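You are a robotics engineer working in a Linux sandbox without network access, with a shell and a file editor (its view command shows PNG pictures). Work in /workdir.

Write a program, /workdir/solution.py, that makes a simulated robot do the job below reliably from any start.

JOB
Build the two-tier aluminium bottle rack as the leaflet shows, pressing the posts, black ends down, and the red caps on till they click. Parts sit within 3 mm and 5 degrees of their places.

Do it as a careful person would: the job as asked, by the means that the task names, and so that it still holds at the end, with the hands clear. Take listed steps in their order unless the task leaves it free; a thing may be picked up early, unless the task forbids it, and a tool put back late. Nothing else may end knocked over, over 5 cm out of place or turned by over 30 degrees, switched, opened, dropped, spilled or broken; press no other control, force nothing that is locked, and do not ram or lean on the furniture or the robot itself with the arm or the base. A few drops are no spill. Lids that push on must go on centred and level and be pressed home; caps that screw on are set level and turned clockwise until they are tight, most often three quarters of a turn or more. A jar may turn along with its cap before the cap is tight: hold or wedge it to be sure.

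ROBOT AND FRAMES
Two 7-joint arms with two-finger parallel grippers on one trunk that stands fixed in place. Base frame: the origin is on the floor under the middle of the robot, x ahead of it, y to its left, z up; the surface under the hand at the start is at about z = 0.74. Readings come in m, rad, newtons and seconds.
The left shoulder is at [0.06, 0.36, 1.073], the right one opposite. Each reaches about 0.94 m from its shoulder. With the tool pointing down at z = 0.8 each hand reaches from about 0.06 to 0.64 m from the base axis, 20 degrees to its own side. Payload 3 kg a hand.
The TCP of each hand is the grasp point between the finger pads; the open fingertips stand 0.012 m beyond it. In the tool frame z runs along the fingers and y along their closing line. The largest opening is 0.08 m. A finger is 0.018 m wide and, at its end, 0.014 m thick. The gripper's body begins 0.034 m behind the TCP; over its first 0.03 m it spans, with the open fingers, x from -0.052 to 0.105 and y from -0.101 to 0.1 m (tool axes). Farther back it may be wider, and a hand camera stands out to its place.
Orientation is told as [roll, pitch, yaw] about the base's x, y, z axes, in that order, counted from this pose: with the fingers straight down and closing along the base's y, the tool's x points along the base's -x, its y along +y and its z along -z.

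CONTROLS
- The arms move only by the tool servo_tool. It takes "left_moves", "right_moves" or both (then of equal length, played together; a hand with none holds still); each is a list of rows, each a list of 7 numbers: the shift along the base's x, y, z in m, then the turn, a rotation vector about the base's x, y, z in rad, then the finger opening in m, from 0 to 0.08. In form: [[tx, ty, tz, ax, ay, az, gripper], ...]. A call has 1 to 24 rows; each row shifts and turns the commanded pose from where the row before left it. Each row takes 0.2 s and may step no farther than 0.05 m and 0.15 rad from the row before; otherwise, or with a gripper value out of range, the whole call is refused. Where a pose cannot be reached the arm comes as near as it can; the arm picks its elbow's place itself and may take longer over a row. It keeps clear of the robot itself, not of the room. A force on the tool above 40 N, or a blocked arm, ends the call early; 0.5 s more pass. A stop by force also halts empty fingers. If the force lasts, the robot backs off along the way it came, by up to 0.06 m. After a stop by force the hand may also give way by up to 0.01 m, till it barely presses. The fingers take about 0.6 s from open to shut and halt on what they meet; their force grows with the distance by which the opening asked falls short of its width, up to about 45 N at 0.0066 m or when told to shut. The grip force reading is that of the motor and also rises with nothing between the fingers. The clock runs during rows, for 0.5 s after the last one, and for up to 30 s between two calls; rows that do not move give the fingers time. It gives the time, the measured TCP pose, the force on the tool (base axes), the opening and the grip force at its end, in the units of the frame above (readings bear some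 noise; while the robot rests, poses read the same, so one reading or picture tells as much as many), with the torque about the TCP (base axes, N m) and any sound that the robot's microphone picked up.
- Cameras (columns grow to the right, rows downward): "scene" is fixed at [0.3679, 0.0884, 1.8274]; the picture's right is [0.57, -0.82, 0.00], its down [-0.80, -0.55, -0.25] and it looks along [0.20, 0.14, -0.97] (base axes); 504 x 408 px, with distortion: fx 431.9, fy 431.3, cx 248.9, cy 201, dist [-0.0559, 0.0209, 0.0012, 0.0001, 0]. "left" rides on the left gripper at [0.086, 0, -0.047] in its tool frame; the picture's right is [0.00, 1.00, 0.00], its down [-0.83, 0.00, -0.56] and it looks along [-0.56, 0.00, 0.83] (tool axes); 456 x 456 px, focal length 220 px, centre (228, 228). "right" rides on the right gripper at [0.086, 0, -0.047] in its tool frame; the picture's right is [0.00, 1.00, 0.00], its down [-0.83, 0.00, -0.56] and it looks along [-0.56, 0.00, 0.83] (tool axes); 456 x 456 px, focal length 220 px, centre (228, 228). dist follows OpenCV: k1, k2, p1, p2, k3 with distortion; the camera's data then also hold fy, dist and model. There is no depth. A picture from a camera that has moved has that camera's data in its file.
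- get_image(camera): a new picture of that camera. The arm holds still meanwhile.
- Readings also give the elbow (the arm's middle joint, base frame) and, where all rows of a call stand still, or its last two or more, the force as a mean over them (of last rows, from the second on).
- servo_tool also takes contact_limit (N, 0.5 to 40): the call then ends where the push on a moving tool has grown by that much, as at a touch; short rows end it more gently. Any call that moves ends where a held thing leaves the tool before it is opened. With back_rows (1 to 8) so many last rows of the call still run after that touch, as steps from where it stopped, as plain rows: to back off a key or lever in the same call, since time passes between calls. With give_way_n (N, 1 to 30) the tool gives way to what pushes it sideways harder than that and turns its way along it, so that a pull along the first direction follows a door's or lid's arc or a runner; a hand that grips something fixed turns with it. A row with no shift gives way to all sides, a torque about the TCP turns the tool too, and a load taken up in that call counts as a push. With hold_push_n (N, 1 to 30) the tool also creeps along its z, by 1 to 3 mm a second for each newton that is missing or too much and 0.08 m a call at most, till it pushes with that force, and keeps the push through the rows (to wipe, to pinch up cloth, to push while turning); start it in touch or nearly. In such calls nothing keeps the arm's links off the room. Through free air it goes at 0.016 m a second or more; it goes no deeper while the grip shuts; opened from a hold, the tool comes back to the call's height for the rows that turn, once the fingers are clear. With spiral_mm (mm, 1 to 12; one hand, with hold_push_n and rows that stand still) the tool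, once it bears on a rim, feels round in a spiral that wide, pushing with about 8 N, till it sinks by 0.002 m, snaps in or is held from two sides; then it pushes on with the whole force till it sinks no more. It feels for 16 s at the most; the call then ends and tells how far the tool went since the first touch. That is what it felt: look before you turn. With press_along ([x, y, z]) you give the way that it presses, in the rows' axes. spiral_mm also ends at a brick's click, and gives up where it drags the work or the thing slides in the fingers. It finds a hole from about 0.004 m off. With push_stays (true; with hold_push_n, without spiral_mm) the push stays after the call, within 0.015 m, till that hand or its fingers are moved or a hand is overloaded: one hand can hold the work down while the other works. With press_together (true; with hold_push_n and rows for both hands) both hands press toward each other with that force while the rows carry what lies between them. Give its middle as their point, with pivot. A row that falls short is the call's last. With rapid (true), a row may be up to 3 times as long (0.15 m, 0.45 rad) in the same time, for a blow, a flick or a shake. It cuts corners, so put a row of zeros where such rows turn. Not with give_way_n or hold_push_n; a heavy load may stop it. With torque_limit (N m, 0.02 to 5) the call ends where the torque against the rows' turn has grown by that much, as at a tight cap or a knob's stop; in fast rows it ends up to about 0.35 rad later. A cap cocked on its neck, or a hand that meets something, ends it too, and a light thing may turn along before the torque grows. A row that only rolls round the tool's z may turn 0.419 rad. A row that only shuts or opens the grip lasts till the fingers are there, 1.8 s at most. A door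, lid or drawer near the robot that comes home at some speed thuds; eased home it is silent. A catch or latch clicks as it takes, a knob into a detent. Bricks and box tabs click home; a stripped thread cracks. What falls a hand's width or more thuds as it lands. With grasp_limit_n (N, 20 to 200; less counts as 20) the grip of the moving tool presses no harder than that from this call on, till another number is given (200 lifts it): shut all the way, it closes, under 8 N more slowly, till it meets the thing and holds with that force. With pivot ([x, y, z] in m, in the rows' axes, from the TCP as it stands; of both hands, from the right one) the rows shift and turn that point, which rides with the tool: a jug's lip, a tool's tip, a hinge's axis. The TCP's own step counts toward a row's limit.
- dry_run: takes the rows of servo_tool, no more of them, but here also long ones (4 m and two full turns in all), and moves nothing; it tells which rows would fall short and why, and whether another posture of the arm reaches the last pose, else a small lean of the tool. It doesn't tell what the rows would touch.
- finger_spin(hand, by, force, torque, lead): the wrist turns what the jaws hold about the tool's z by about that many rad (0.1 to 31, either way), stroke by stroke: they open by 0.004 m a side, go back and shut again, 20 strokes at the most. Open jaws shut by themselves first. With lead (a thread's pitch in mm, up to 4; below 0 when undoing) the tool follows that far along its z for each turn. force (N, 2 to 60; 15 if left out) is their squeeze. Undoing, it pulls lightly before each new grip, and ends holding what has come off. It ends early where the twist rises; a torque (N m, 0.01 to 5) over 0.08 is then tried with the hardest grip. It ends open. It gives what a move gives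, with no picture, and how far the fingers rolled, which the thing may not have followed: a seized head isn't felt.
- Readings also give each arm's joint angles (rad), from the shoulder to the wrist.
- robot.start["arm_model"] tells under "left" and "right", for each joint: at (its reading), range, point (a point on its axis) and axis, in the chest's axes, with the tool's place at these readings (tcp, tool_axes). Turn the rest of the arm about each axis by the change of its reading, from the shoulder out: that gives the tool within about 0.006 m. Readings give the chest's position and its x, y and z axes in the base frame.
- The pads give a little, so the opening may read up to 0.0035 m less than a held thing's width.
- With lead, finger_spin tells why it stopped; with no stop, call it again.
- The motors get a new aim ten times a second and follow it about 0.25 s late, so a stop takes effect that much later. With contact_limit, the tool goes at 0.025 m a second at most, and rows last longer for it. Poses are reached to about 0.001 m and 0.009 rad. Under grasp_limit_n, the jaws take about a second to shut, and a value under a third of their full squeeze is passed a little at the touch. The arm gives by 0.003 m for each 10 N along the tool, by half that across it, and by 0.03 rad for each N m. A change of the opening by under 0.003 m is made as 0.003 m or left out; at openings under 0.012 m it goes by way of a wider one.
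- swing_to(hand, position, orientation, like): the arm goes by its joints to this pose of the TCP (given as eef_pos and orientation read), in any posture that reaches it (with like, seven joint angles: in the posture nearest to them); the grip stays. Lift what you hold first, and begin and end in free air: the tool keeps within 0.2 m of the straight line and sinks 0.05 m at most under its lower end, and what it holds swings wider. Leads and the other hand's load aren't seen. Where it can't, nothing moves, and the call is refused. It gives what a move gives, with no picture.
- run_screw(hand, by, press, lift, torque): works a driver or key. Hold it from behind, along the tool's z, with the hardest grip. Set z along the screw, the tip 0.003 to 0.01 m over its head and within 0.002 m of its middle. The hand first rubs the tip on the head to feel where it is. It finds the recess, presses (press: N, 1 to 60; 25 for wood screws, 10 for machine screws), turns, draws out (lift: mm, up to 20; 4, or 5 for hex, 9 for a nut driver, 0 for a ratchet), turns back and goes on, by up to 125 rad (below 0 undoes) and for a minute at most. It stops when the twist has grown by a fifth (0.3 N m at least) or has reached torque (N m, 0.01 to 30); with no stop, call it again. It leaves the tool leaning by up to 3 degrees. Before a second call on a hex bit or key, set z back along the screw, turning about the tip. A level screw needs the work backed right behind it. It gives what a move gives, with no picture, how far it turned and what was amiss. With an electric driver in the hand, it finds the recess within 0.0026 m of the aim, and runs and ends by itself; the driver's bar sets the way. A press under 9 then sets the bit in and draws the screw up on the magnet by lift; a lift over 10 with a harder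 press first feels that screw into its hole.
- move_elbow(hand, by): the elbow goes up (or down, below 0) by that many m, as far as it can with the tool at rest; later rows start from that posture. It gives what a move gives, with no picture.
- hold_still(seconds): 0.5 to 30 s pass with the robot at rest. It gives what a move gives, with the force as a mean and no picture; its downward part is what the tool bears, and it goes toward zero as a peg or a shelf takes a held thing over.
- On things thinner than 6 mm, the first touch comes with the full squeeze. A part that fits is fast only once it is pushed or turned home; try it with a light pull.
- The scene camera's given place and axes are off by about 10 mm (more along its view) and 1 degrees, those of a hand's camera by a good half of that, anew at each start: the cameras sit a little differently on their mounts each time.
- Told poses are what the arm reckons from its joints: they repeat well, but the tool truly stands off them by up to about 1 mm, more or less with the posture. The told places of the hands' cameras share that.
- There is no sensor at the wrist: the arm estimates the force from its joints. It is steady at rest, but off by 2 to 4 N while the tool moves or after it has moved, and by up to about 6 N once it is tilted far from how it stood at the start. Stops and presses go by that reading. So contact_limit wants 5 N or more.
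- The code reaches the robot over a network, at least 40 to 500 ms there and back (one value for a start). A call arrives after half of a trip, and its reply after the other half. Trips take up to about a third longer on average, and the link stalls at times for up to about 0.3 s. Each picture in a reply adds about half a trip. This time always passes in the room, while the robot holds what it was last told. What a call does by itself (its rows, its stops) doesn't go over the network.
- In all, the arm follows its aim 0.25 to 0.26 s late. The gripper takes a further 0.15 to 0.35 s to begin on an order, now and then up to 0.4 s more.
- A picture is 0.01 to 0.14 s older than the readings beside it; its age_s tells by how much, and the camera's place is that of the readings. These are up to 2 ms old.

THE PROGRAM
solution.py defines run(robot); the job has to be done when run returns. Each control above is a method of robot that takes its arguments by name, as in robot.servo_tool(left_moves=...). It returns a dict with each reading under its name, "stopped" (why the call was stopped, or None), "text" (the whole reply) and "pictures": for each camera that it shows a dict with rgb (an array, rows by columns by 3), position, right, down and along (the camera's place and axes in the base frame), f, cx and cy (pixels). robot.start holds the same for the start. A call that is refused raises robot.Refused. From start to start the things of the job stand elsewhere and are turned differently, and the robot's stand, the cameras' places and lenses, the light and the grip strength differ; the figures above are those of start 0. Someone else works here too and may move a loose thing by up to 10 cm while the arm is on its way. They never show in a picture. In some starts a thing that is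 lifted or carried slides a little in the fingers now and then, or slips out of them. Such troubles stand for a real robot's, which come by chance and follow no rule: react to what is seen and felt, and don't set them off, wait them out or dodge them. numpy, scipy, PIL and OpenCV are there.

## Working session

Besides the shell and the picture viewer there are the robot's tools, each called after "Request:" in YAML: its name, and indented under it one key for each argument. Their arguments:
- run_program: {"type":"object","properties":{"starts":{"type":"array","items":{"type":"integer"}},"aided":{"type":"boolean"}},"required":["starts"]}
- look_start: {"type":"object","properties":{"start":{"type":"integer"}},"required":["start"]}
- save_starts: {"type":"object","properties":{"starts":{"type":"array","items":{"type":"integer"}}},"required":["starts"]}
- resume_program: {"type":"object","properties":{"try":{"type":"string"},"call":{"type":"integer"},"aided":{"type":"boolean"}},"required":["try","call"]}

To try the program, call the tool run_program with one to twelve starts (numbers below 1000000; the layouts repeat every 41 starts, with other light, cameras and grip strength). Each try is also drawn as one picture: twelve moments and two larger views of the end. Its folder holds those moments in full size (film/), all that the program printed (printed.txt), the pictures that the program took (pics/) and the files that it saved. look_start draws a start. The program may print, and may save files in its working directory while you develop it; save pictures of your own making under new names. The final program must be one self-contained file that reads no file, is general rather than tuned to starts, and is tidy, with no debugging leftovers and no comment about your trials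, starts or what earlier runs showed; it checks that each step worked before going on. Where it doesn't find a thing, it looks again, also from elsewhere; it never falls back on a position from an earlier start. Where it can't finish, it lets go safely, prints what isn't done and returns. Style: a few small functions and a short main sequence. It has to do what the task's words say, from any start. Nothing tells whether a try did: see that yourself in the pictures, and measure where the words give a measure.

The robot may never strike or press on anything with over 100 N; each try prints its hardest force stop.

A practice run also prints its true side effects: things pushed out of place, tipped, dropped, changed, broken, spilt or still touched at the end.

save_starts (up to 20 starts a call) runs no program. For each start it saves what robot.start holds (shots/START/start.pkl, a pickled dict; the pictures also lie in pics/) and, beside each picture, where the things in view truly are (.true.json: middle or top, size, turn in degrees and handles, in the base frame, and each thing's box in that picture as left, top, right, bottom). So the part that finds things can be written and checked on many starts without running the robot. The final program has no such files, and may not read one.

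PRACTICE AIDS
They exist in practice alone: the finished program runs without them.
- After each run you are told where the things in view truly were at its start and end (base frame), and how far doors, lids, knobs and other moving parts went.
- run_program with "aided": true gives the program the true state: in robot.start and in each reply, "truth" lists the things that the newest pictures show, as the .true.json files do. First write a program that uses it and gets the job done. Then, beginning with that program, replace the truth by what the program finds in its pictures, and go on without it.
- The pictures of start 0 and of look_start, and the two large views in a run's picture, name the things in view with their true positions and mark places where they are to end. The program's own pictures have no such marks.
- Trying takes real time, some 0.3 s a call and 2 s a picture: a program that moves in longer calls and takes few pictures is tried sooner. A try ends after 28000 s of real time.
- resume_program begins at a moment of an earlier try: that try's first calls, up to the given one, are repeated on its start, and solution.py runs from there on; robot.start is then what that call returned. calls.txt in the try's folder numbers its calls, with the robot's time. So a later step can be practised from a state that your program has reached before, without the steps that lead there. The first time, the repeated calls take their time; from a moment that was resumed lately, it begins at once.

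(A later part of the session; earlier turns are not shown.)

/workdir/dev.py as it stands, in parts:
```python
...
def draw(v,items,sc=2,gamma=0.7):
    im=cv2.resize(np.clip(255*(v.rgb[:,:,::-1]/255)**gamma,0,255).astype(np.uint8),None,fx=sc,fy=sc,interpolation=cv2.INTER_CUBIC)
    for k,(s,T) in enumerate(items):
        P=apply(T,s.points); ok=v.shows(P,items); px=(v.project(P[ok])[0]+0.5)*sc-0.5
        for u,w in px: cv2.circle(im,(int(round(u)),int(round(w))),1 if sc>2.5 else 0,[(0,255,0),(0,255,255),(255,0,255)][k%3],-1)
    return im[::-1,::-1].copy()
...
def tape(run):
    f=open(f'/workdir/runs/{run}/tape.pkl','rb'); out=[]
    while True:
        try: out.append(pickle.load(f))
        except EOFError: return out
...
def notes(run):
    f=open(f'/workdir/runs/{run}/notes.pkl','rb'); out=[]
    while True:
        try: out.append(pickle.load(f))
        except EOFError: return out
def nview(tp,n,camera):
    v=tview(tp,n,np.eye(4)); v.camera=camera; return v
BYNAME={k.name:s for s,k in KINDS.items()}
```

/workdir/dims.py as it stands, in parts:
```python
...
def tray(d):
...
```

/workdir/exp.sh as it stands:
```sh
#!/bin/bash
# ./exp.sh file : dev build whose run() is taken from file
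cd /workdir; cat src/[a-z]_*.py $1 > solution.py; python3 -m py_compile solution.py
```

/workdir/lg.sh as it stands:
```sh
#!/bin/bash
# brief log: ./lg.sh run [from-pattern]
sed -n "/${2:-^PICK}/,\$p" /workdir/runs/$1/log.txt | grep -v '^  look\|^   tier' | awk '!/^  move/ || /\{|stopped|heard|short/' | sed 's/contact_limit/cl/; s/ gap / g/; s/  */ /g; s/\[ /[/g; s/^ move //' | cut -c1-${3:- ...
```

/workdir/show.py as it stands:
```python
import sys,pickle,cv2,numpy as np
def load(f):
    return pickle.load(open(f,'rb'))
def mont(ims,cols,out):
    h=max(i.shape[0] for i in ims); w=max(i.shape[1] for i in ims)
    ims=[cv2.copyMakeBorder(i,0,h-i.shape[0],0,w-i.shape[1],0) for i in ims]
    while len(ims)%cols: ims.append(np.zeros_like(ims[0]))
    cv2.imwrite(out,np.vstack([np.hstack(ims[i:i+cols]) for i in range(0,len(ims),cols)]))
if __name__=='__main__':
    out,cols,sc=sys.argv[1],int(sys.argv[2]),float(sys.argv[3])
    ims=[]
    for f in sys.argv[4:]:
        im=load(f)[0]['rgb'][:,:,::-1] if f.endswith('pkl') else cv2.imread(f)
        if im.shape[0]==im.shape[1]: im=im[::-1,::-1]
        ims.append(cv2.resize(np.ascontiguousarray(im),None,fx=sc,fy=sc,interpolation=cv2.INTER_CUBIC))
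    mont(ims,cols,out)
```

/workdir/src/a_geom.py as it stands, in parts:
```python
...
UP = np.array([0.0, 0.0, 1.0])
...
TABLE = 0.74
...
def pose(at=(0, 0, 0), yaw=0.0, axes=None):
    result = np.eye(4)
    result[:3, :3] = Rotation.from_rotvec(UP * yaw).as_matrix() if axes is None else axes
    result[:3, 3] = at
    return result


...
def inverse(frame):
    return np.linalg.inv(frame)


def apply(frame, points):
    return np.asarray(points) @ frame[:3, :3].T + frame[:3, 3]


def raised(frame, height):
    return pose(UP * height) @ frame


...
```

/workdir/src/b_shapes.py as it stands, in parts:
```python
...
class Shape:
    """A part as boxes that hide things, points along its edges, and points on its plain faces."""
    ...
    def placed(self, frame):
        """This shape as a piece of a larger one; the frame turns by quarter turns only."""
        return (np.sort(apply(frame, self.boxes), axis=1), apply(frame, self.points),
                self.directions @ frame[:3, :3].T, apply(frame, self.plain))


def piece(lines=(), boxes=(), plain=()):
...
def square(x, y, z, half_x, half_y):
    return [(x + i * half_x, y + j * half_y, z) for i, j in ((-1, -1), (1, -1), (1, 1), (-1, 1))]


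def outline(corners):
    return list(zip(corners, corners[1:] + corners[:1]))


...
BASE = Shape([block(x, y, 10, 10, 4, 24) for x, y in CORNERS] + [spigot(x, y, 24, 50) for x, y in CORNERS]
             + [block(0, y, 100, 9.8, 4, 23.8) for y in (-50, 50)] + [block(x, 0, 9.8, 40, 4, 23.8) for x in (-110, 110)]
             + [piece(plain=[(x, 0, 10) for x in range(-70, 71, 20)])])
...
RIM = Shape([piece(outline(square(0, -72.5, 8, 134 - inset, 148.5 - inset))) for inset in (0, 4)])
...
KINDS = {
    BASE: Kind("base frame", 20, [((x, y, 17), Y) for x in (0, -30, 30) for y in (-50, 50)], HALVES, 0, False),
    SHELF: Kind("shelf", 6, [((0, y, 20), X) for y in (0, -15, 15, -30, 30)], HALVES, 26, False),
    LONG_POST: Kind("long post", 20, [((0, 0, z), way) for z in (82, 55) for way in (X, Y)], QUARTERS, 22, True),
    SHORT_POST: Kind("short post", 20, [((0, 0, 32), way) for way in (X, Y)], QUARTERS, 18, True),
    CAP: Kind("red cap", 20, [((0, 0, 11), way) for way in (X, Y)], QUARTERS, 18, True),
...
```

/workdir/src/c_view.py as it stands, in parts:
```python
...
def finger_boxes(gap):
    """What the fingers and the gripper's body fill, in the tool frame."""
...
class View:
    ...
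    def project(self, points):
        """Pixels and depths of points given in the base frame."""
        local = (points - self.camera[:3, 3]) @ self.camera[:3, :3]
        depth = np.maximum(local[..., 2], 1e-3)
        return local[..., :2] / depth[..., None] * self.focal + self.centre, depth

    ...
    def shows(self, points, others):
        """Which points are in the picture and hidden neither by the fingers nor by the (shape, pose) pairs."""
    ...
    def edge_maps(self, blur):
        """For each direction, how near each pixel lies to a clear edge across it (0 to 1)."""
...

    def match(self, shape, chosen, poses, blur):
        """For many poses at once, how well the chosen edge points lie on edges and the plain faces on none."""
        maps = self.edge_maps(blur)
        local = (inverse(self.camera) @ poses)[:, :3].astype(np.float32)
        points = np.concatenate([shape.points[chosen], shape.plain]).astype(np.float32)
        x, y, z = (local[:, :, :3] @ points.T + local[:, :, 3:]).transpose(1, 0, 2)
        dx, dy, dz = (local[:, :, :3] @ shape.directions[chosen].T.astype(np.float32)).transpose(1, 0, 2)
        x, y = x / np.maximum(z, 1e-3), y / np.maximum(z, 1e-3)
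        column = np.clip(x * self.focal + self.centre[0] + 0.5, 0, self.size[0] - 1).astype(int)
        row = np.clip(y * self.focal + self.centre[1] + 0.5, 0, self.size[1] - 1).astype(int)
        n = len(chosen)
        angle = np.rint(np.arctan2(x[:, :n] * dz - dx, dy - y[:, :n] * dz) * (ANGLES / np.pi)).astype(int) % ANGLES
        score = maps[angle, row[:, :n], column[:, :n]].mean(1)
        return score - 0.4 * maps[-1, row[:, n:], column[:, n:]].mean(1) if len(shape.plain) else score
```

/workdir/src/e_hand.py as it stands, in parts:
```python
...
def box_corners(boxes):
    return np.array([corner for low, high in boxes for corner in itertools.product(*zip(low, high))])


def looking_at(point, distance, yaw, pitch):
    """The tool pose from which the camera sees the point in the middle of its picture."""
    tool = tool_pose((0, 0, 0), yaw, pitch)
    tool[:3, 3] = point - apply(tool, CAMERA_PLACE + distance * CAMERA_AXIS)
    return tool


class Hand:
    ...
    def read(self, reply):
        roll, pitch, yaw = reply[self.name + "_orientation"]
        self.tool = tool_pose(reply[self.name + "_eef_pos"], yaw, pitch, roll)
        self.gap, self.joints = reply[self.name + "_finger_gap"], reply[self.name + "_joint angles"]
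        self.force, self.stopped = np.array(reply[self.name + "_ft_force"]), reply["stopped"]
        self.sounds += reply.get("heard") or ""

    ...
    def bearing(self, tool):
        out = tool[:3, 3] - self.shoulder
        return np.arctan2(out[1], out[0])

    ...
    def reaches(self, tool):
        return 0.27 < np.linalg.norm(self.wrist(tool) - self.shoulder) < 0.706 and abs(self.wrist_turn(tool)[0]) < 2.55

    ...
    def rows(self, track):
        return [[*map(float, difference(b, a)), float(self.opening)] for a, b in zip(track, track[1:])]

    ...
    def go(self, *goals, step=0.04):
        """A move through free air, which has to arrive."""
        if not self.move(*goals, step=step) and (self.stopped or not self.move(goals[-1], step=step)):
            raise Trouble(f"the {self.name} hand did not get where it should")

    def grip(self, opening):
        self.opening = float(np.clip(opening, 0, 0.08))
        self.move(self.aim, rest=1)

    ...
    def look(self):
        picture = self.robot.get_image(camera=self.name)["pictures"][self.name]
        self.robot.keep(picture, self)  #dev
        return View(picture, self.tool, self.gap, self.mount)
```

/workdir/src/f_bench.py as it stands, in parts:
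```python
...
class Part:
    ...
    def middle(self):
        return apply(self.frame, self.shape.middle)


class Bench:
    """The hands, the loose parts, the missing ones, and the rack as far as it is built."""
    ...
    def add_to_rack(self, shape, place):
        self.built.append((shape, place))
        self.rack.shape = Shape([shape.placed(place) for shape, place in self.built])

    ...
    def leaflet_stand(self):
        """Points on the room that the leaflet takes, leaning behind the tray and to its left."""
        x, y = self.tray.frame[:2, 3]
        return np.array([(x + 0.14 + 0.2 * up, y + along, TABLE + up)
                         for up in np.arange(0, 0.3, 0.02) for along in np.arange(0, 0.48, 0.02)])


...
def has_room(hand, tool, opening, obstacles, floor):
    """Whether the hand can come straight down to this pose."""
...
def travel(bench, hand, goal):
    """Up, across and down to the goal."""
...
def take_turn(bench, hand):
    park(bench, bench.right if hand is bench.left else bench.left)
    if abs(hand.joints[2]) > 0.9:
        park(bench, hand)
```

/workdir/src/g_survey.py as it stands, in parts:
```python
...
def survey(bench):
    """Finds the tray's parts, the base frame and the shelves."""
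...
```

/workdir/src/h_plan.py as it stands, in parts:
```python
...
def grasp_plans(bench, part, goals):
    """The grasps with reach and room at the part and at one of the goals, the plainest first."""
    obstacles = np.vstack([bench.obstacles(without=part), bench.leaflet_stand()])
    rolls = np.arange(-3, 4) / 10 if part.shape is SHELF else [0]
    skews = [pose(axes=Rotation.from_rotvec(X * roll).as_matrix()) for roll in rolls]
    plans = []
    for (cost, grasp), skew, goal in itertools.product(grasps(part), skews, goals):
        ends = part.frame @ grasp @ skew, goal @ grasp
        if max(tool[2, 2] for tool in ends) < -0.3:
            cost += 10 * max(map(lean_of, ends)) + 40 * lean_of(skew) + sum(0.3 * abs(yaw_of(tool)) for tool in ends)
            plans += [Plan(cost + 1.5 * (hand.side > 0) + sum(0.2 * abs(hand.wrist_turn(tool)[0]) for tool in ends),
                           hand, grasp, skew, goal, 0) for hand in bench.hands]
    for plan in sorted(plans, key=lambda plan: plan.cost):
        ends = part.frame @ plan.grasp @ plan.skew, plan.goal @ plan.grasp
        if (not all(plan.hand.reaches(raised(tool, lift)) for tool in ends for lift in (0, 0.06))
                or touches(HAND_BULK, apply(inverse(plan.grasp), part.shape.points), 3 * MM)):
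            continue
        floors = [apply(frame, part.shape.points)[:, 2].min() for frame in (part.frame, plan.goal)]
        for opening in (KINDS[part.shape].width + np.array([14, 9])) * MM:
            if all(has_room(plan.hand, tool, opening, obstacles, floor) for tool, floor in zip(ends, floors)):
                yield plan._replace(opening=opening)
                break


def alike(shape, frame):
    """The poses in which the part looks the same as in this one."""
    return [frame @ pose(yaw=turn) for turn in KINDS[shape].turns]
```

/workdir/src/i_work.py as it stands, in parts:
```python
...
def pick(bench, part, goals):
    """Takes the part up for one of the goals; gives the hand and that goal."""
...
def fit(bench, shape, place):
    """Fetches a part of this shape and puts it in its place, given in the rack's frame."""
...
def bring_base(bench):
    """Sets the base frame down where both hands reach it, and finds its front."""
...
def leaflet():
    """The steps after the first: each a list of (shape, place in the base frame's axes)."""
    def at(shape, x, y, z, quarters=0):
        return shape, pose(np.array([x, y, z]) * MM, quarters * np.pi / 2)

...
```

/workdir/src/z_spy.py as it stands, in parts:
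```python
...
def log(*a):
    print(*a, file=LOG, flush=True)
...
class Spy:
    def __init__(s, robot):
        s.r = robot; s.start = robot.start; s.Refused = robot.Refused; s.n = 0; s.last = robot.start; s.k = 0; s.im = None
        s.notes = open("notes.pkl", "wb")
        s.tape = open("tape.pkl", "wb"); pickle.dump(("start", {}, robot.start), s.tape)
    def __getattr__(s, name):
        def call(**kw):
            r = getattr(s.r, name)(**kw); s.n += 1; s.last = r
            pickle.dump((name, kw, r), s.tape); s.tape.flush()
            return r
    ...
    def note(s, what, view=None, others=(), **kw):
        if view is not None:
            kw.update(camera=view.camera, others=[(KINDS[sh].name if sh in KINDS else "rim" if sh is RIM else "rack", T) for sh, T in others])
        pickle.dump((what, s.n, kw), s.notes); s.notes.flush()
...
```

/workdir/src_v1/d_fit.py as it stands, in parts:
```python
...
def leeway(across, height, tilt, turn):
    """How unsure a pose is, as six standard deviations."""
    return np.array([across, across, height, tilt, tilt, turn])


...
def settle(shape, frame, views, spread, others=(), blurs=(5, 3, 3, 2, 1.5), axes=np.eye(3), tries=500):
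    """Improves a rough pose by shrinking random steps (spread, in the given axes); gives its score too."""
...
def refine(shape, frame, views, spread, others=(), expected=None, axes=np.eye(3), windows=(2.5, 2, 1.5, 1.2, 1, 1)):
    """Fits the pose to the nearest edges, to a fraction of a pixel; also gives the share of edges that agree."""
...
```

```bash
cd /workdir && python3 - <<'E'
s=open('src/z_spy.py').read()
s=s.replace('''            r = getattr(s.r, name)(**kw); s.n += 1; s.last = r
''','''            if name == "servo_tool" and s.drop is not None:
                key = next(k for k in kw if k.endswith("_moves")); rows = kw[key]
                if rows[0][6] == 0 and len(kw) == 1 and max(np.abs(np.array(rows)[:, :3]).max(1)) > 0.01:
                    if s.drop < len(rows):
                        j = max(0, s.drop); s.drop = None
                        kw = {key: (rows[:j] + [r[:6] + [0.034] for r in rows[j:j + 3]])[:24]}
                        s.r.servo_tool(**kw); s.n += 1; pickle.dump((name, kw, s.last), s.tape)
                        kw = {key: [[0.0] * 7] * 2}; log("INJECTED DROP")
                    else:
                        s.drop -= len(rows)
            r = getattr(s.r, name)(**kw); s.n += 1; s.last = r
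''').replace("s.im = None\n        s.notes","s.im = None; s.drop = None\n        s.notes")
open('src/z_spy.py','w').write(s)
s=open('src/h_plan.py').read()
s=s.replace("np.arange(-3, 4) / 10 if","np.arange(-5, 6) / 10 if")
open('src/h_plan.py','w').write(s)
E
cat > src/j_seek.py <<'E'

# ---------------------------------------------------------------- finding a part that has strayed

def look_round(bench, point, distance):
    """Pictures of the point from above and from the sides, each from as near as there is room."""
    hand = min(bench.hands, key=lambda hand: np.linalg.norm(point - hand.shoulder) + 0.1 * hand.side)
    take_turn(bench, hand)
    hand.opening, views = 0.08, []
    obstacles = np.vstack([bench.obstacles(), bench.leaflet_stand()])
    for yaw, pitch in ((0.9, 0.1), (0, 0.45), (-0.4, -0.05), (-1.5, 0.1), (-2.6, 0.1)):
        for further, less in itertools.product(np.arange(0, 0.2, 0.03), (0, 0.2, 0.4)):
            tool = looking_at(point, distance + further, hand.bearing(pose(point)) + hand.side * yaw, pitch - less)
            if hand.reaches(tool) and has_room(hand, raised(tool, -0.015), 0.08, obstacles, TABLE):
                travel(bench, hand, tool)
                views.append(hand.look())
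                break
    return views

E
cat > e3.py <<'E'

def run(robot):
    robot = Spy(robot)
    bench = Bench(robot)
    rnd = np.random.default_rng(int(robot.start["left_eef_pos"][0] * 1e4))
    survey(bench); bring_base(bench)
    todo = [item for step in leaflet() for item in sorted(step, key=lambda item: (KINDS[item[0]].name, -(bench.rack.frame @ item[1])[0, 3]))]
    for shape, place in todo[:3]:
        fit(bench, shape, place)
    for k in (3, 5, 6, 14, 15, 16, 9, 11, 18, 7):
        shape, place = todo[k]
        try:
            goals = alike(shape, bench.rack.frame @ place)
            part = min((p for p in bench.loose if p.shape is shape), key=lambda p: p.frame[0, 3])
            hand, goal = pick(bench, part, goals)
            robot.drop = int(rnd.integers(2, 11))
            travel(bench, hand, raised(goal, 0.06) @ inverse(hand.in_hand))
            robot.drop = 0
            hand.go(raised(hand.aim, 0.02))
        except Trouble as e:
            log("TROUBLE", e)
            h = next((h for h in bench.hands if h.part), None)
            if not h: continue
            part.frame = h.tool @ h.in_hand; h.part = None; h.grip(0.05)
            try:
                c = np.array([*part.middle()[:2], TABLE + 0.02])
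                truths = []
                keep = robot.keep
                def keep2(p, hh): keep(p, hh); truths.append((robot.n, robot.last.get("truth")))
                robot.keep = keep2
                far = look_round(bench, c, 0.27); nf = [t[0] for t in truths]
                known = [p.middle() for p in bench.loose if p.shape is shape] + [apply(bench.rack.frame @ T, s.middle) for s, T in bench.built if s is shape] + SEENAT
                last = KINDS[shape].name.split()[-1]; first = KINDS[shape].name.split()[0]
                cand = [t for _, tr in truths for t in (tr or []) if last in t["name"] and first in t["name"] and all(np.linalg.norm(t["centre"] - k) > 0.012 for k in known)]
                near = []; t = None
                if cand:
                    t = cand[0]; SEENAT.append(np.array(t["centre"]))
                    near = look_round(bench, np.array(t["centre"]), 0.15)
                robot.keep = keep
                print(KINDS[shape].name, t and (t["centre"], t["yaw"], t["tilt"]), len(far), len(near))
                robot.note("case", kind=KINDS[shape].name, hint=c, truth=t, far=[(n, v.camera) for n, v in zip(nf, far)], near=[(n[0], v.camera) for n, v in zip(truths[len(nf):], near)],
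                           things=[(KINDS[sh].name if sh in KINDS else "rim" if sh is RIM else "rack", T) for sh, T in bench.things()], built=[(KINDS[s].name, T) for s, T in bench.built])
            except Trouble as e:
                print("trouble in look", e)
SEENAT = []
E
./exp.sh e3.py
```

```text
(no output)
```

Request:
run_program:
  starts: [9,14]
  aided: true

```text
start 9: the program ran to its end; ended at 629 s after 429 calls; force stops 0; side effects: rack cap on the floor; picture: runs/015_start9/film.png
truly, at the start (base frame, m): rack base frame middle [0.601, 0.137, 0.765], turned 148.0 degrees; rack shelf middle [0.529, 0.465, 0.772], turned -104.0 degrees; rack shelf middle [0.73, 0.487, 0.773], turned -83.0 degrees; corner joint middle [0.68, -0.073, 0.775], turned -90.0 degrees; corner joint middle [0.68, -0.135, 0.775], turned -90.0 degrees; corner joint middle [0.68, -0.197, 0.775], turned -90.0 degrees; corner joint middle [0.68, -0.259, 0.775], turned -90.0 degrees; long rail middle [0.58, -0.143, 0.754], turned -90.0 degrees; short rail middle [0.627, -0.083, 0.754], turned -90.0 degrees; long rail middle [0.533, -0.143, 0.754], turned -90.0 degrees; short rail middle [0.627, -0.203, 0.754], turned -90.0 degrees; back guard rail middle [0.727, -0.165, 0.763], turned -90.0 degrees; long post middle [0.779, -0.052, 0.794], turned -90.0 degrees; long post middle [0.779, -0.097, 0.794], turned -90.0 degrees; long post middle [0.779, -0.142, 0.794], turned -90.0 degrees; long post middle [0.779, -0.187, 0.794], turned -90.0 degrees
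truly, at the end (base frame, m): rack base frame middle [0.408, 0.038, 0.765], turned -90.0 degrees; rack shelf middle [0.409, 0.037, 0.779], turned -90.0 degrees; rack shelf middle [0.73, 0.487, 0.773], turned -83.0 degrees; corner joint middle [0.458, -0.12, 0.757], turned -155.0 degrees; corner joint middle [0.604, -0.056, 0.776], turned -133.0 degrees; corner joint middle [0.679, -0.2, 0.774], turned -90.0 degrees; corner joint middle [0.68, -0.265, 0.774], turned -90.0 degrees; long rail middle [0.591, -0.143, 0.754], turned -86.0 degrees; short rail middle [0.627, -0.083, 0.754], turned -90.0 degrees; long rail middle [0.494, -0.031, 0.758], turned -88.0 degrees; short rail middle [0.628, -0.202, 0.754], turned -90.0 degrees; back guard rail middle [0.728, -0.167, 0.763], turned -84.0 degrees; long post middle [0.458, -0.072, 0.818], turned -90.0 degrees; long post middle [0.458, 0.148, 0.818], turned -90.0 degrees; long post middle [0.564, -0.185, 0.754], turned 50.0 degrees; long post middle [0.779, -0.187, 0.794], turned -90.0 degrees
long post ([0.591, -0.169, 0.774], 49.0, 90) 5 5
corner joint ([0.458, -0.12, 0.757], -166.0, 90) 5 5
corner joint ([0.602, -0.055, 0.776], -127.0, 23) 5 5
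red cap None 5 0
red cap None 5 0
short post None 5 0
long rail ([0.494, -0.031, 0.758], -88.0, 67) 5 5
guard rail ([0.728, -0.167, 0.763], -84.0, 90) 5 5

start 14: the program crashed; ended at 111 s after 46 calls; force stops 0; side effects: none; picture: runs/015_start14/film.png
truly, at the start (base frame, m): rack base frame middle [0.553, 0.143, 0.765], turned -5.0 degrees; rack shelf middle [0.504, 0.436, 0.768], turned -44.0 degrees; rack shelf middle [0.729, 0.487, 0.773], turned -83.0 degrees; corner joint middle [0.655, -0.033, 0.775], turned -85.0 degrees; corner joint middle [0.66, -0.095, 0.775], turned -85.0 degrees; corner joint middle [0.666, -0.157, 0.775], turned -85.0 degrees; corner joint middle [0.671, -0.219, 0.775], turned -85.0 degrees; long rail middle [0.562, -0.112, 0.754], turned -85.0 degrees; short rail middle [0.603, -0.048, 0.754], turned -85.0 degrees; long rail middle [0.515, -0.116, 0.754], turned -85.0 degrees; short rail middle [0.614, -0.168, 0.754], turned -85.0 degrees; back guard rail middle [0.71, -0.121, 0.763], turned -85.0 degrees; long post middle [0.752, -0.004, 0.794], turned -85.0 degrees; long post middle [0.756, -0.049, 0.794], turned -85.0 degrees; long post middle [0.76, -0.094, 0.794], turned -85.0 degrees; long post middle [0.764, -0.139, 0.794], turned -85.0 degrees
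truly, at the end (base frame, m): rack base frame middle [0.551, 0.122, 0.765], turned -6.0 degrees; rack shelf middle [0.504, 0.436, 0.768], turned -44.0 degrees; rack shelf middle [0.729, 0.487, 0.773], turned -83.0 degrees; corner joint middle [0.655, -0.033, 0.775], turned -85.0 degrees; corner joint middle [0.66, -0.095, 0.775], turned -85.0 degrees; corner joint middle [0.666, -0.157, 0.775], turned -85.0 degrees; corner joint middle [0.671, -0.219, 0.775], turned -85.0 degrees; long rail middle [0.562, -0.112, 0.754], turned -85.0 degrees; short rail middle [0.603, -0.048, 0.754], turned -85.0 degrees; long rail middle [0.515, -0.116, 0.754], turned -85.0 degrees; short rail middle [0.614, -0.168, 0.754], turned -85.0 degrees; back guard rail middle [0.71, -0.121, 0.763], turned -85.0 degrees; long post middle [0.752, -0.004, 0.794], turned -85.0 degrees; long post middle [0.756, -0.049, 0.794], turned -85.0 degrees; long post middle [0.76, -0.094, 0.794], turned -85.0 degrees; long post middle [0.764, -0.139, 0.794], turned -85.0 degrees
Traceback (most recent call last):
  File "solution.py", line 1114, in run
    survey(bench); bring_base(bench)
                   ~~~~~~~~~~^^^^^^^
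  File "solution.py", line 969, in bring_base
    set_down(bench, hand, goal)
    ~~~~~~~~^^^^^^^^^^^^^^^^^^^
  File "solution.py", line 875, in set_down
    travel(bench, hand, raised(goal, 0.03) @ inverse(hand.in_hand))
    ~~~~~~^^^^^^^^^^^^^^^^^^^^^^^^^^^^^^^^^^^^^^^^^^^^^^^^^^^^^^^^^
  File "solution.py", line 642, in travel
    hand.go(*leg)
    ~~~~~~~^^^^^^
  File "solution.py", line 527, in go
    if not self.move(*goals, step=step) and (self.stopped or not self.move(goals[-1], step=step)):
           ~~~~~~~~~^^^^^^^^^^^^^^^^^^^
  File "solution.py", line 520, in move
    raise Trouble(f"the {KINDS[self.part.shape].name} left the fingers")
<run_path>.Trouble: the base frame left the fingers
```

```bash
cd /workdir && ./lg.sh 015_start14 'PICK' 250 | tail; tail -5 runs/015_start14/log.txt | sed 's/  */ /g' | cut -c1-200; grep -B2 -A1 "INJECT" runs/015_start9/log.txt | grep -v "^--\|INJ\|tier\|hold"| sed 's/  */ /g' | cut -c1-50,95-200 ; grep "TROUBLE" runs/015_start9/log.txt | tr '\n' ';'; cat > t6.py <<'E'
from dev import *
run=sys.argv[1]; tp=tape(run); ims=[]
for w,n,k in notes(run):
    if w!='case': continue
    m,cam=(k['near'] or k['far'])[1]
    v=nview(tp,m,cam); ims.append(draw(v,[],sc=1)[60:400,40:416])
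mont(ims,4,'m.jpg')
E
python3 t6.py 015_start9
```

```text
PICK base frame right [0. -50. 22.5] yaw -0.0 tilt 0.0 0.0 0.034
relocate base frame 0.75 [552.1 143.7 739.9] yaw -4.9 tilt 0.3 [-1. 0.9 -0.2 -2.2 -1.8 3.8]
right [547.2 94.6 762. ] yaw -5.1 tilt 0.2 err [-0.5 0.7 -0.4 -0.6 3.1 -2.7] g0.0339 {'cl': 8} #42 t=104.0 F=[3.0, 0.3, 0.5] 
hold 0.78 [1.9 1. -0.1 -3.2 -1.6 -1.8]
right [547.4 94.4 882. ] yaw -5.0 tilt 0.4 err [-0. 0.3 -1.6 -1.1 -1.6 0.5] g0.0 #46 t=110.9 F=[1.9, 0.2, 1.2] stopped in row 3 (right hand): the held thing left the tool; the commanded pose is now the measured one
 tier 0.78 [ 1.9 1. -0.1 -3.2 -1.6 -1.8]
 tier 0.79 [ 1.9 1.1 -0.2 -3. -0.9 -1.5]
 tier 0.8 [ 2. 1.1 -0.2 -4. -0.3 -1.3]
hold 0.78 [ 1.9 1. -0.1 -3.2 -1.6 -1.8]
 move right [547.4 94.4 882. ] yaw -5.0 tilt 0.4 err [-0. 0.3 -1.6 -1.1 -1.6 0.5] gap 0.0 #46 t=110.9 F=[1.9, 0.2, 1.2] stopped in row 3 (right hand): the held thing left the tool; the commanded pose 
 move right [ 778.6 -140.7 975.4] yaw 0.5 tilt 0.2#132 t=221.2 F=[-0.2, 0.3, -3.0] 
 move right [ 548.5 -109.8 975.4] yaw 0.4 tilt 0.2 #134 t=224.4 F=[-0.4, -1.0, -0.5] 
 move right [476. -68.2 962.2] yaw 166.1 tilt 0.8 77 t=287.4 F=[1.3, -1.0, -1.1] 
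 move right [459.2 -69.3 963.6] yaw 180.0 tilt 0.5#178 t=288.4 F=[-0.4, 0.2, -1.2] 
 move right [459.5 -68.9 983.5] yaw -180.0 tilt 0.0 t=291.3 F=[-2.1, -0.1, 0.3] 
 move right [ 672.9 -126.5 940.8] yaw 90.4 tilt 0. #224 t=350.9 F=[0.4, -0.9, -1.2] 
 move right [574.1 1.2 951.2] yaw 48.6 tilt 0.3 er.0 #226 t=354.2 F=[-0.9, -2.8, -2.4] 
 move right [ 548.7 -271.7 910.3] yaw 0.1 tilt 0.1269 t=412.9 F=[-0.2, 0.0, -0.7] 
 move right [ 477.6 -197. 934.9] yaw -0.0 tilt 0.30.0 #271 t=415.5 F=[0.9, -1.2, -1.8] heard: thud
 move right [ 608.9 -273.4 910. ] yaw -0.1 tilt 0.7 #291 t=442.5 F=[1.5, -0.1, -1.4] 
 move right [434.7 17.3 954.6] yaw 0.1 tilt 0.3 er93 t=446.2 F=[0.5, -1.7, -1.7] 
 move right [ 778. -232.6 929. ] yaw 90.7 tilt 22.97 #313 t=474.6 F=[0.1, -0.1, -1.3] 
 move right [ 644.3 -195.6 944. ] yaw 69.5 tilt 23 gap 0.0 #315 t=477.6 F=[0.9, 0.8, -0.9] 
 move right [ 528. -165.1 910.9] yaw 90.3 tilt 0.0#340 t=509.6 F=[1.3, -1.5, -3.9] 
 move right [472.9 -21.8 942.9] yaw 90.2 tilt 0.4 42 t=513.9 F=[0.8, -2.0, -2.6] 
 move right [ 727.6 -135. 918.4] yaw 90.2 tilt 0.2 #392 t=579.2 F=[0.5, -0.8, -1.0] 
 move right [646.7 -89.2 938.7] yaw 90.2 tilt 0.2 .0 #394 t=581.9 F=[0.9, -1.2, -0.1] 
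TROUBLE the long post left the fingers;TROUBLE the corner joint left the fingers;TROUBLE the corner joint left the fingers;TROUBLE the red cap left the fingers;TROUBLE the red cap left the fingers;TROUBLE the short post left the fingers;TROUBLE the long rail left the fingers;TROUBLE the fingers missed the short rail;TROUBLE the guard rail left the fingers;TROUBLE the corner joint is not where it was;
```

View /workdir/m.jpg

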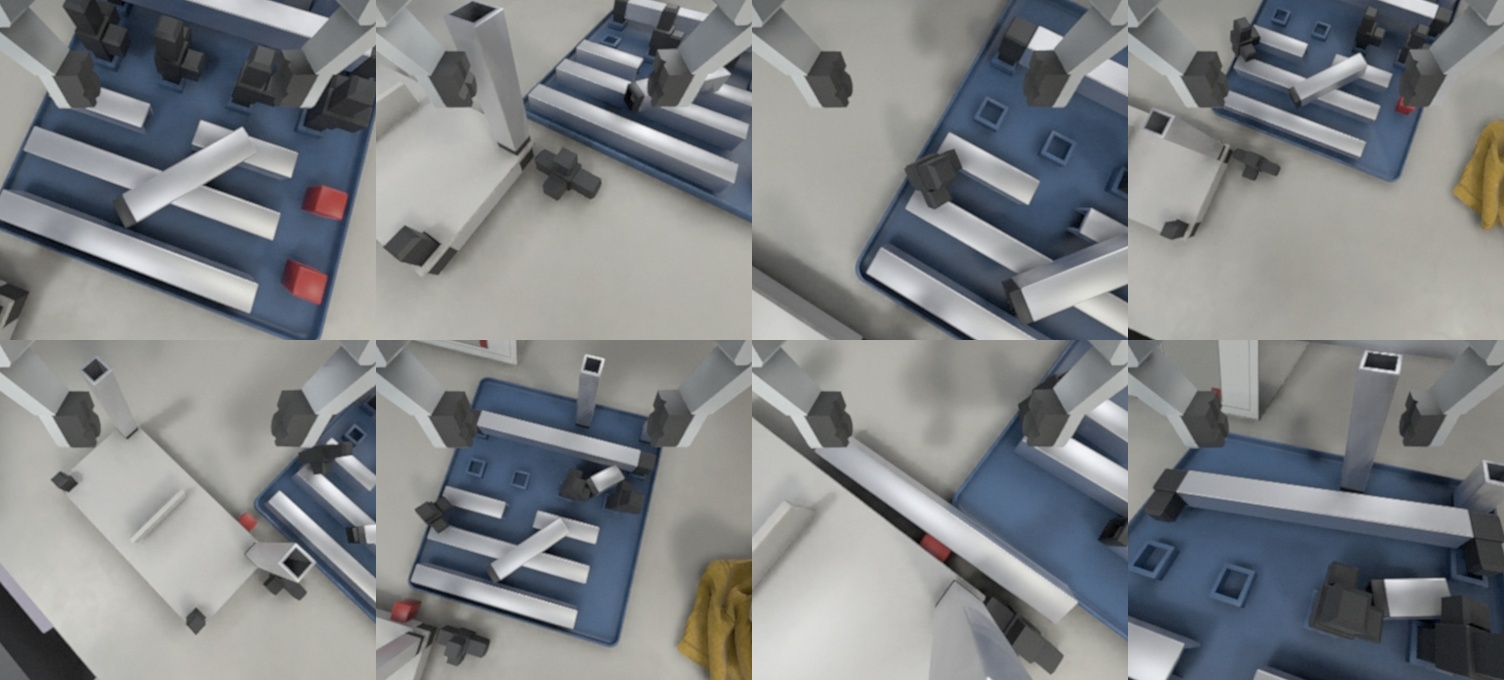

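```bash
cd /workdir && cat >> src/j_seek.py <<'E'

def scattered(shape, hint, tops, count, random):
    """Random poses in which the part may have come to rest round the hint: mostly level, and some leaning."""
    level = Rotation.create_group("O")[random.integers(24, size=count)]
    if shape.points.std(0).min() > 0 and np.sort(shape.points.std(0))[1] > 0.03:
        level = Rotation.identity(count)
    lean = random.normal(size=(count, 3)) * random.choice([0, 0.12, 0.35], (count, 1))
    turns = Rotation.from_rotvec(np.outer(random.uniform(0, 2 * np.pi, count), UP)) * Rotation.from_rotvec(lean) * level
    poses = np.tile(np.eye(4, dtype=np.float32), (count, 1, 1))
    poses[:, :3, :3] = turns.as_matrix()
    places = hint[:2] + random.normal(size=(count, 2)) * 0.08
    cells = np.clip((places - hint[:2]) / 0.01 + 30.5, 0, 60).astype(int)
    floors = TABLE + (tops[cells[:, 0], cells[:, 1]] - TABLE) * random.choice([0, 0, 0.1, 0.25, 0.5, 0.85, 1], count)
    lowest = (poses[:, 2, :3] @ (box_corners(shape.boxes) - shape.middle).T).min(1)
    poses[:, :3, 3] = np.column_stack([places, floors - lowest + 0.002])
    return poses


def candidates(bench, shape, hint, views, count=8):
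    """Rough poses of the part: random ones are scored in all views, and the better ones bred."""
    random = np.random.default_rng(0)
    centred = Shape([shape.placed(pose(-shape.middle))])
    chosen = random.permutation(len(shape.points))
    radius = np.linalg.norm(centred.points, axis=1).max()
    tops = np.full((61, 61), TABLE)
    points = bench.obstacles()
    cells = np.clip((points[:, :2] - hint[:2]) / 0.01 + 30.5, 0, 60).astype(int)
    np.maximum.at(tops, tuple(cells.T), points[:, 2])
    tops = cv2.dilate(tops, np.ones((11, 11)))

    def best(poses, blur, points, keep):
        scores = sum(view.match(centred, chosen[:points], poses, blur) for view in views)
        return poses[np.argsort(-scores)[:keep]]

    poses = np.concatenate([best(scattered(shape, hint, tops, 20000, random), 4, 30, 100) for _ in range(30)])
    for blur, step, keep in ((4, 0.005, 1500), (3, 0.004, 700), (3, 0.003, 300), (2, 0.002, 150), (2, 0.002, 80)):
        brood = np.repeat(poses[:, None], 16, 1)
        noise = random.normal(size=(len(poses), 15, 6)) * step
        brood[:, 1:, :3, 3] += noise[..., :3]
        turn = Rotation.from_rotvec((noise[..., 3:] / (np.abs(centred.points).max(0)[[1, 2, 0]] + np.abs(centred.points).max(0)[[2, 0, 1]]) * 1.3).reshape(-1, 3)).as_matrix()
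        brood[:, 1:, :3, :3] = brood[:, 1:, :3, :3] @ turn.reshape(-1, 15, 3, 3)
        scores = sum(view.match(centred, chosen[:80], brood.reshape(-1, 4, 4), blur) for view in views).reshape(-1, 16)
        order = np.argsort(-scores.max(1))[:keep]
        poses = brood[order, scores.argmax(1)[order]]
    found = []
    for frame in poses:
        if sum(np.linalg.norm(frame[:3, 3] - other[:3, 3]) < 0.012 for other in found) < 3:
            found.append(frame)
    return [frame.astype(float) @ pose(-shape.middle) for frame in found[:count]]

E
python3 - <<'E'
s=open('/workdir/src/c_view.py').read()
s=s.replace('''    def match(self''','''    def forget(self, things):
        """Takes the edges of these known things, and of the fingers, out of the edge maps."""
        known = np.zeros(self.size[::-1], np.uint8)
        for shape, frame in things:
            points = apply(frame, shape.points)
            pixels, depths = self.project(points[self.shows(points, things)])
            for pixel, depth in zip(np.rint(pixels).astype(int).tolist(), depths):
                cv2.circle(known, pixel, int(np.clip(0.0022 * self.focal / depth, 2, 4)), 1, -1)
        for box in finger_boxes(self.gap)[1:]:
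            corners = self.project(apply(self.tool, np.array(list(itertools.product(*box.T)))))[0]
            cv2.fillConvexPoly(known, cv2.convexHull(np.clip(corners, -2000, 2000).astype(np.int32)), 1)
        self.edge_maps(2)
        self.maps = {0: np.where(known, np.float32(0.03), self.maps[0])}

    def match(self''')
open('/workdir/src/c_view.py','w').write(s)
E
cat > cases.py <<'E'
from dev import *
import dev
class FB(Bench):
    def __init__(s,k):
        s.hands=[]; s.loose=[]; s.missing=[]; s.built=[]; s.rack=s.tray=None
        for n,T in k['things']:
            if n=='rack':
                s.rack=Part(BASE,T)
                for m,P in k['built']: s.add_to_rack(BYNAME[m],P)
            elif n=='rim': s.tray=Part(RIM,T)
            else: s.loose.append(Part(BYNAME[n],T))
def cases(run):
    tp=tape(run)
    for i,k in enumerate(k for w,n,k in notes(run) if w=='case'):
        yield i,k,FB(k),[nview(tp,*a) for a in k['far']],[nview(tp,*a) for a in k['near']]
def crop(v,items,sc=3,half=50):
    im=draw(v,items,sc=sc); s,T=items[0]
    c=((455-v.project(apply(T,s.middle))[0]+0.5)*sc).astype(int); h=half*sc
    im=cv2.copyMakeBorder(im,h,h,h,h,0); c=np.clip(c,0,456*sc)
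    return im[c[1]:c[1]+2*h,c[0]:c[0]+2*h]
E
cat > t7.py <<'E'
from cases import *
ims=[]
for i,k,b,far,near in cases(sys.argv[1]):
    sh=BYNAME[k['kind']]; t0=time.time()
    for v in far: v.forget(b.things())
    C=candidates(b,sh,k['hint'],far); t1=time.time()
    out=[]
    for F in C:
        sc,F=settle(sh,F,far,leeway(.002,.002,.06,.06),b.things(),(2,2,1.5))
        su,F=refine(sh,F,far,leeway(.003,.003,.1,.1),b.things())
        out.append((sc,su,F))
    out.sort(key=lambda o:-o[0])
    print(i,k['kind'],k['truth'] and (k['truth']['centre'],k['truth']['tilt']),f'{t1-t0:.0f}s {time.time()-t1:.0f}s')
    for sc,su,F in out[:5]: print('    ',round(sc,2),round(su,2),np.round(apply(F,sh.middle)*1000),round(np.degrees(np.arccos(F[2,2]))),end='')
    print(flush=True)
    ims.append(crop(far[1],[(sh,out[0][2])]))
mont(ims,4,'m.jpg')
E
python3 t7.py 015_start9 | sed 's/  */ /g'
```

```text
0 long post ([0.591, -0.169, 0.774], 90) 9s 1s
 0.64 0.76 [ 592. -167. 774.] 90 0.63 0.75 [ 592. -167. 774.] 90 0.63 0.75 [ 592. -167. 774.] 90 0.55 0.57 [ 595. -167. 759.] 72
1 corner joint ([0.458, -0.12, 0.757], 90) 8s 2s
 0.61 0.5 [ 460. -118. 744.] 91 0.6 0.53 [ 459. -118. 743.] 91 0.6 0.48 [ 457. -118. 757.] 89 0.56 0.44 [ 457. -115. 761.] 101 0.55 0.46 [ 460. -120. 745.] 81
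2 corner joint ([0.602, -0.055, 0.776], 23) 8s 2s
 0.48 0.37 [669. -71. 740.] 137 0.44 0.27 [671. -57. 744.] 138 0.41 0.24 [ 668. -121. 747.] 40 0.36 0.25 [670. -67. 766.] 42 0.35 0.28 [660. -67. 759.] 68
3 red cap None 7s 1s
 0.67 0.5 [ 462. -135. 746.] 72 0.65 0.44 [ 450. -134. 745.] 105 0.65 0.48 [ 467. -135. 746.] 70 0.65 0.45 [ 450. -134. 744.] 106 0.64 0.46 [ 450. -135. 745.] 74
4 red cap None 8s 1s
 0.54 0.36 [ 463. -135. 758.] 39 0.53 0.39 [ 453. -120. 743.] 148 0.5 0.34 [ 449. -138. 752.] 144 0.5 0.35 [ 452. -131. 742.] 62 0.49 0.35 [ 451. -123. 748.] 132
5 short post None 8s 1s
 0.59 0.41 [668. -70. 758.] 37 0.59 0.37 [ 673. -129. 753.] 144 0.59 0.35 [ 673. -128. 752.] 35 0.58 0.35 [ 672. -130. 753.] 35 0.58 0.41 [668. -70. 758.] 37
6 long rail ([0.494, -0.031, 0.758], 67) 8s 1s
 0.75 0.78 [494. -29. 759.] 110 0.72 0.79 [495. -29. 759.] 22 0.72 0.78 [494. -29. 758.] 20 0.65 0.69 [495. -38. 759.] 111 0.58 0.58 [493. 22. 758.] 111
7 guard rail ([0.728, -0.167, 0.763], 90) 9s 2s
 0.7 0.64 [ 729. -166. 763.] 89 0.7 0.64 [ 729. -166. 763.] 88 0.69 0.64 [ 729. -166. 763.] 89 0.68 0.64 [ 738. -165. 754.] 1 0.63 0.6 [ 746. -164. 764.] 91
```

View /workdir/m.jpg

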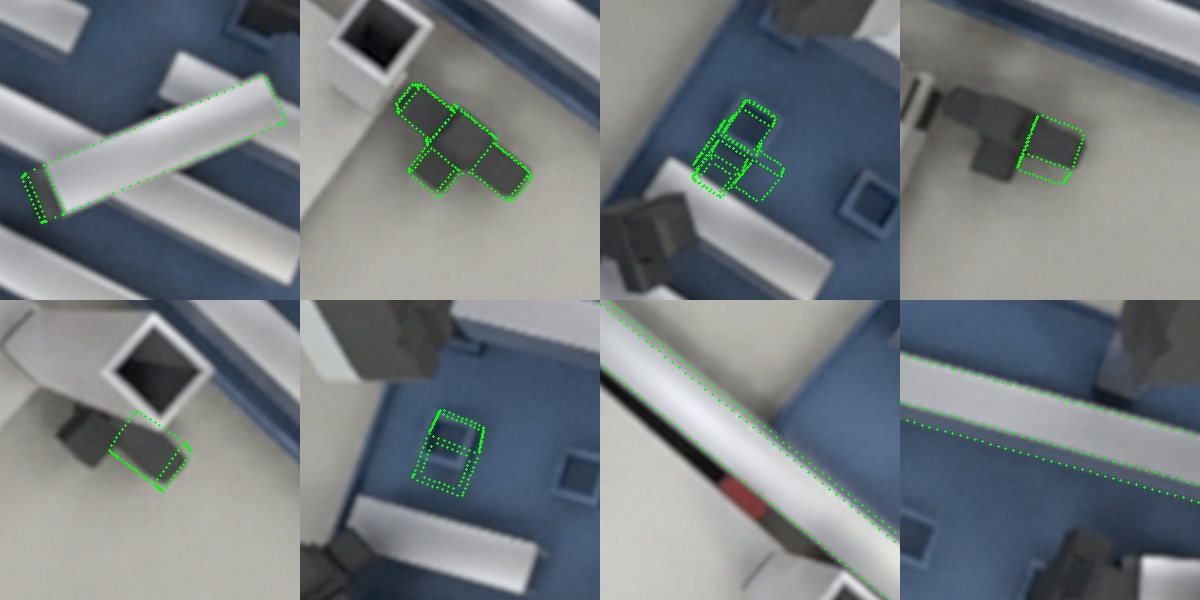

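```bash
cd /workdir && cat > t8.py <<'E'
from cases import *
ims=[]
for i,k,b,far,near in cases('015_start9'):
    if i not in (1,2,6): continue
    for v in near:
        c=v.project(np.array(k['truth']['centre']))[0]; h=55 if i<6 else 110
        im=np.clip(255*(v.rgb[:,:,::-1]/255)**0.7,0,255).astype(np.uint8)
        ims.append(cv2.resize(cv2.getRectSubPix(im,(2*h,2*h),tuple(map(float,c))),(300,300),interpolation=cv2.INTER_CUBIC)[::-1,::-1])
mont(ims,5,'m.jpg')
E
python3 t8.py
```

```text
(no output)
```

View /workdir/m.jpg

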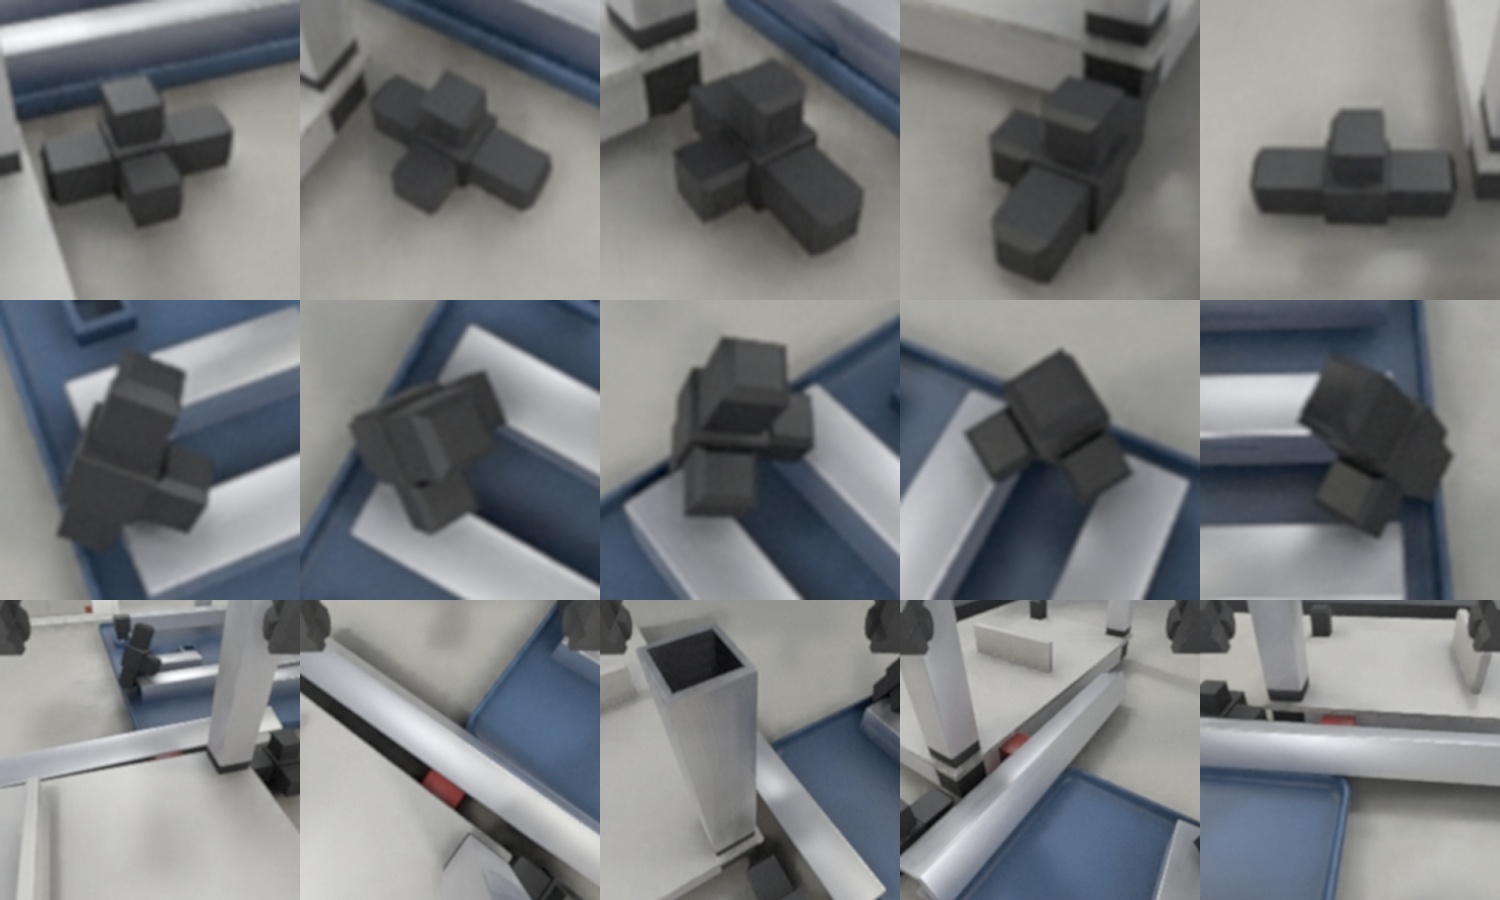

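```bash
cd /workdir && cat > t9.py <<'E'
from cases import *
C=list(cases('015_start9')); i,k,b,far,near=C[2]; V=near+C[7][4]
res=[]
for h in (4,6,8,10):
  for w in (8,8.5,9,10,10.5,11,11.5,12):
    sh=Shape([piece(outline(square(x,-54,h,w,w))) for x in (-99,-37)])
    s,F=refine(sh,b.tray.frame,V,leeway(.001,.0001,.0001,.0001),b.things()); res.append((round(s,2),h,w))
print(sorted(res)[::-1][:10])
E
python3 t9.py
```

```text
[(0.86, 8, 8), (0.78, 10, 8), (0.71, 8, 11), (0.69, 8, 11.5), (0.68, 8, 8.5), (0.67, 8, 10), (0.6, 10, 8.5), (0.58, 10, 11.5), (0.58, 10, 11), (0.54, 6, 10.5)]
```

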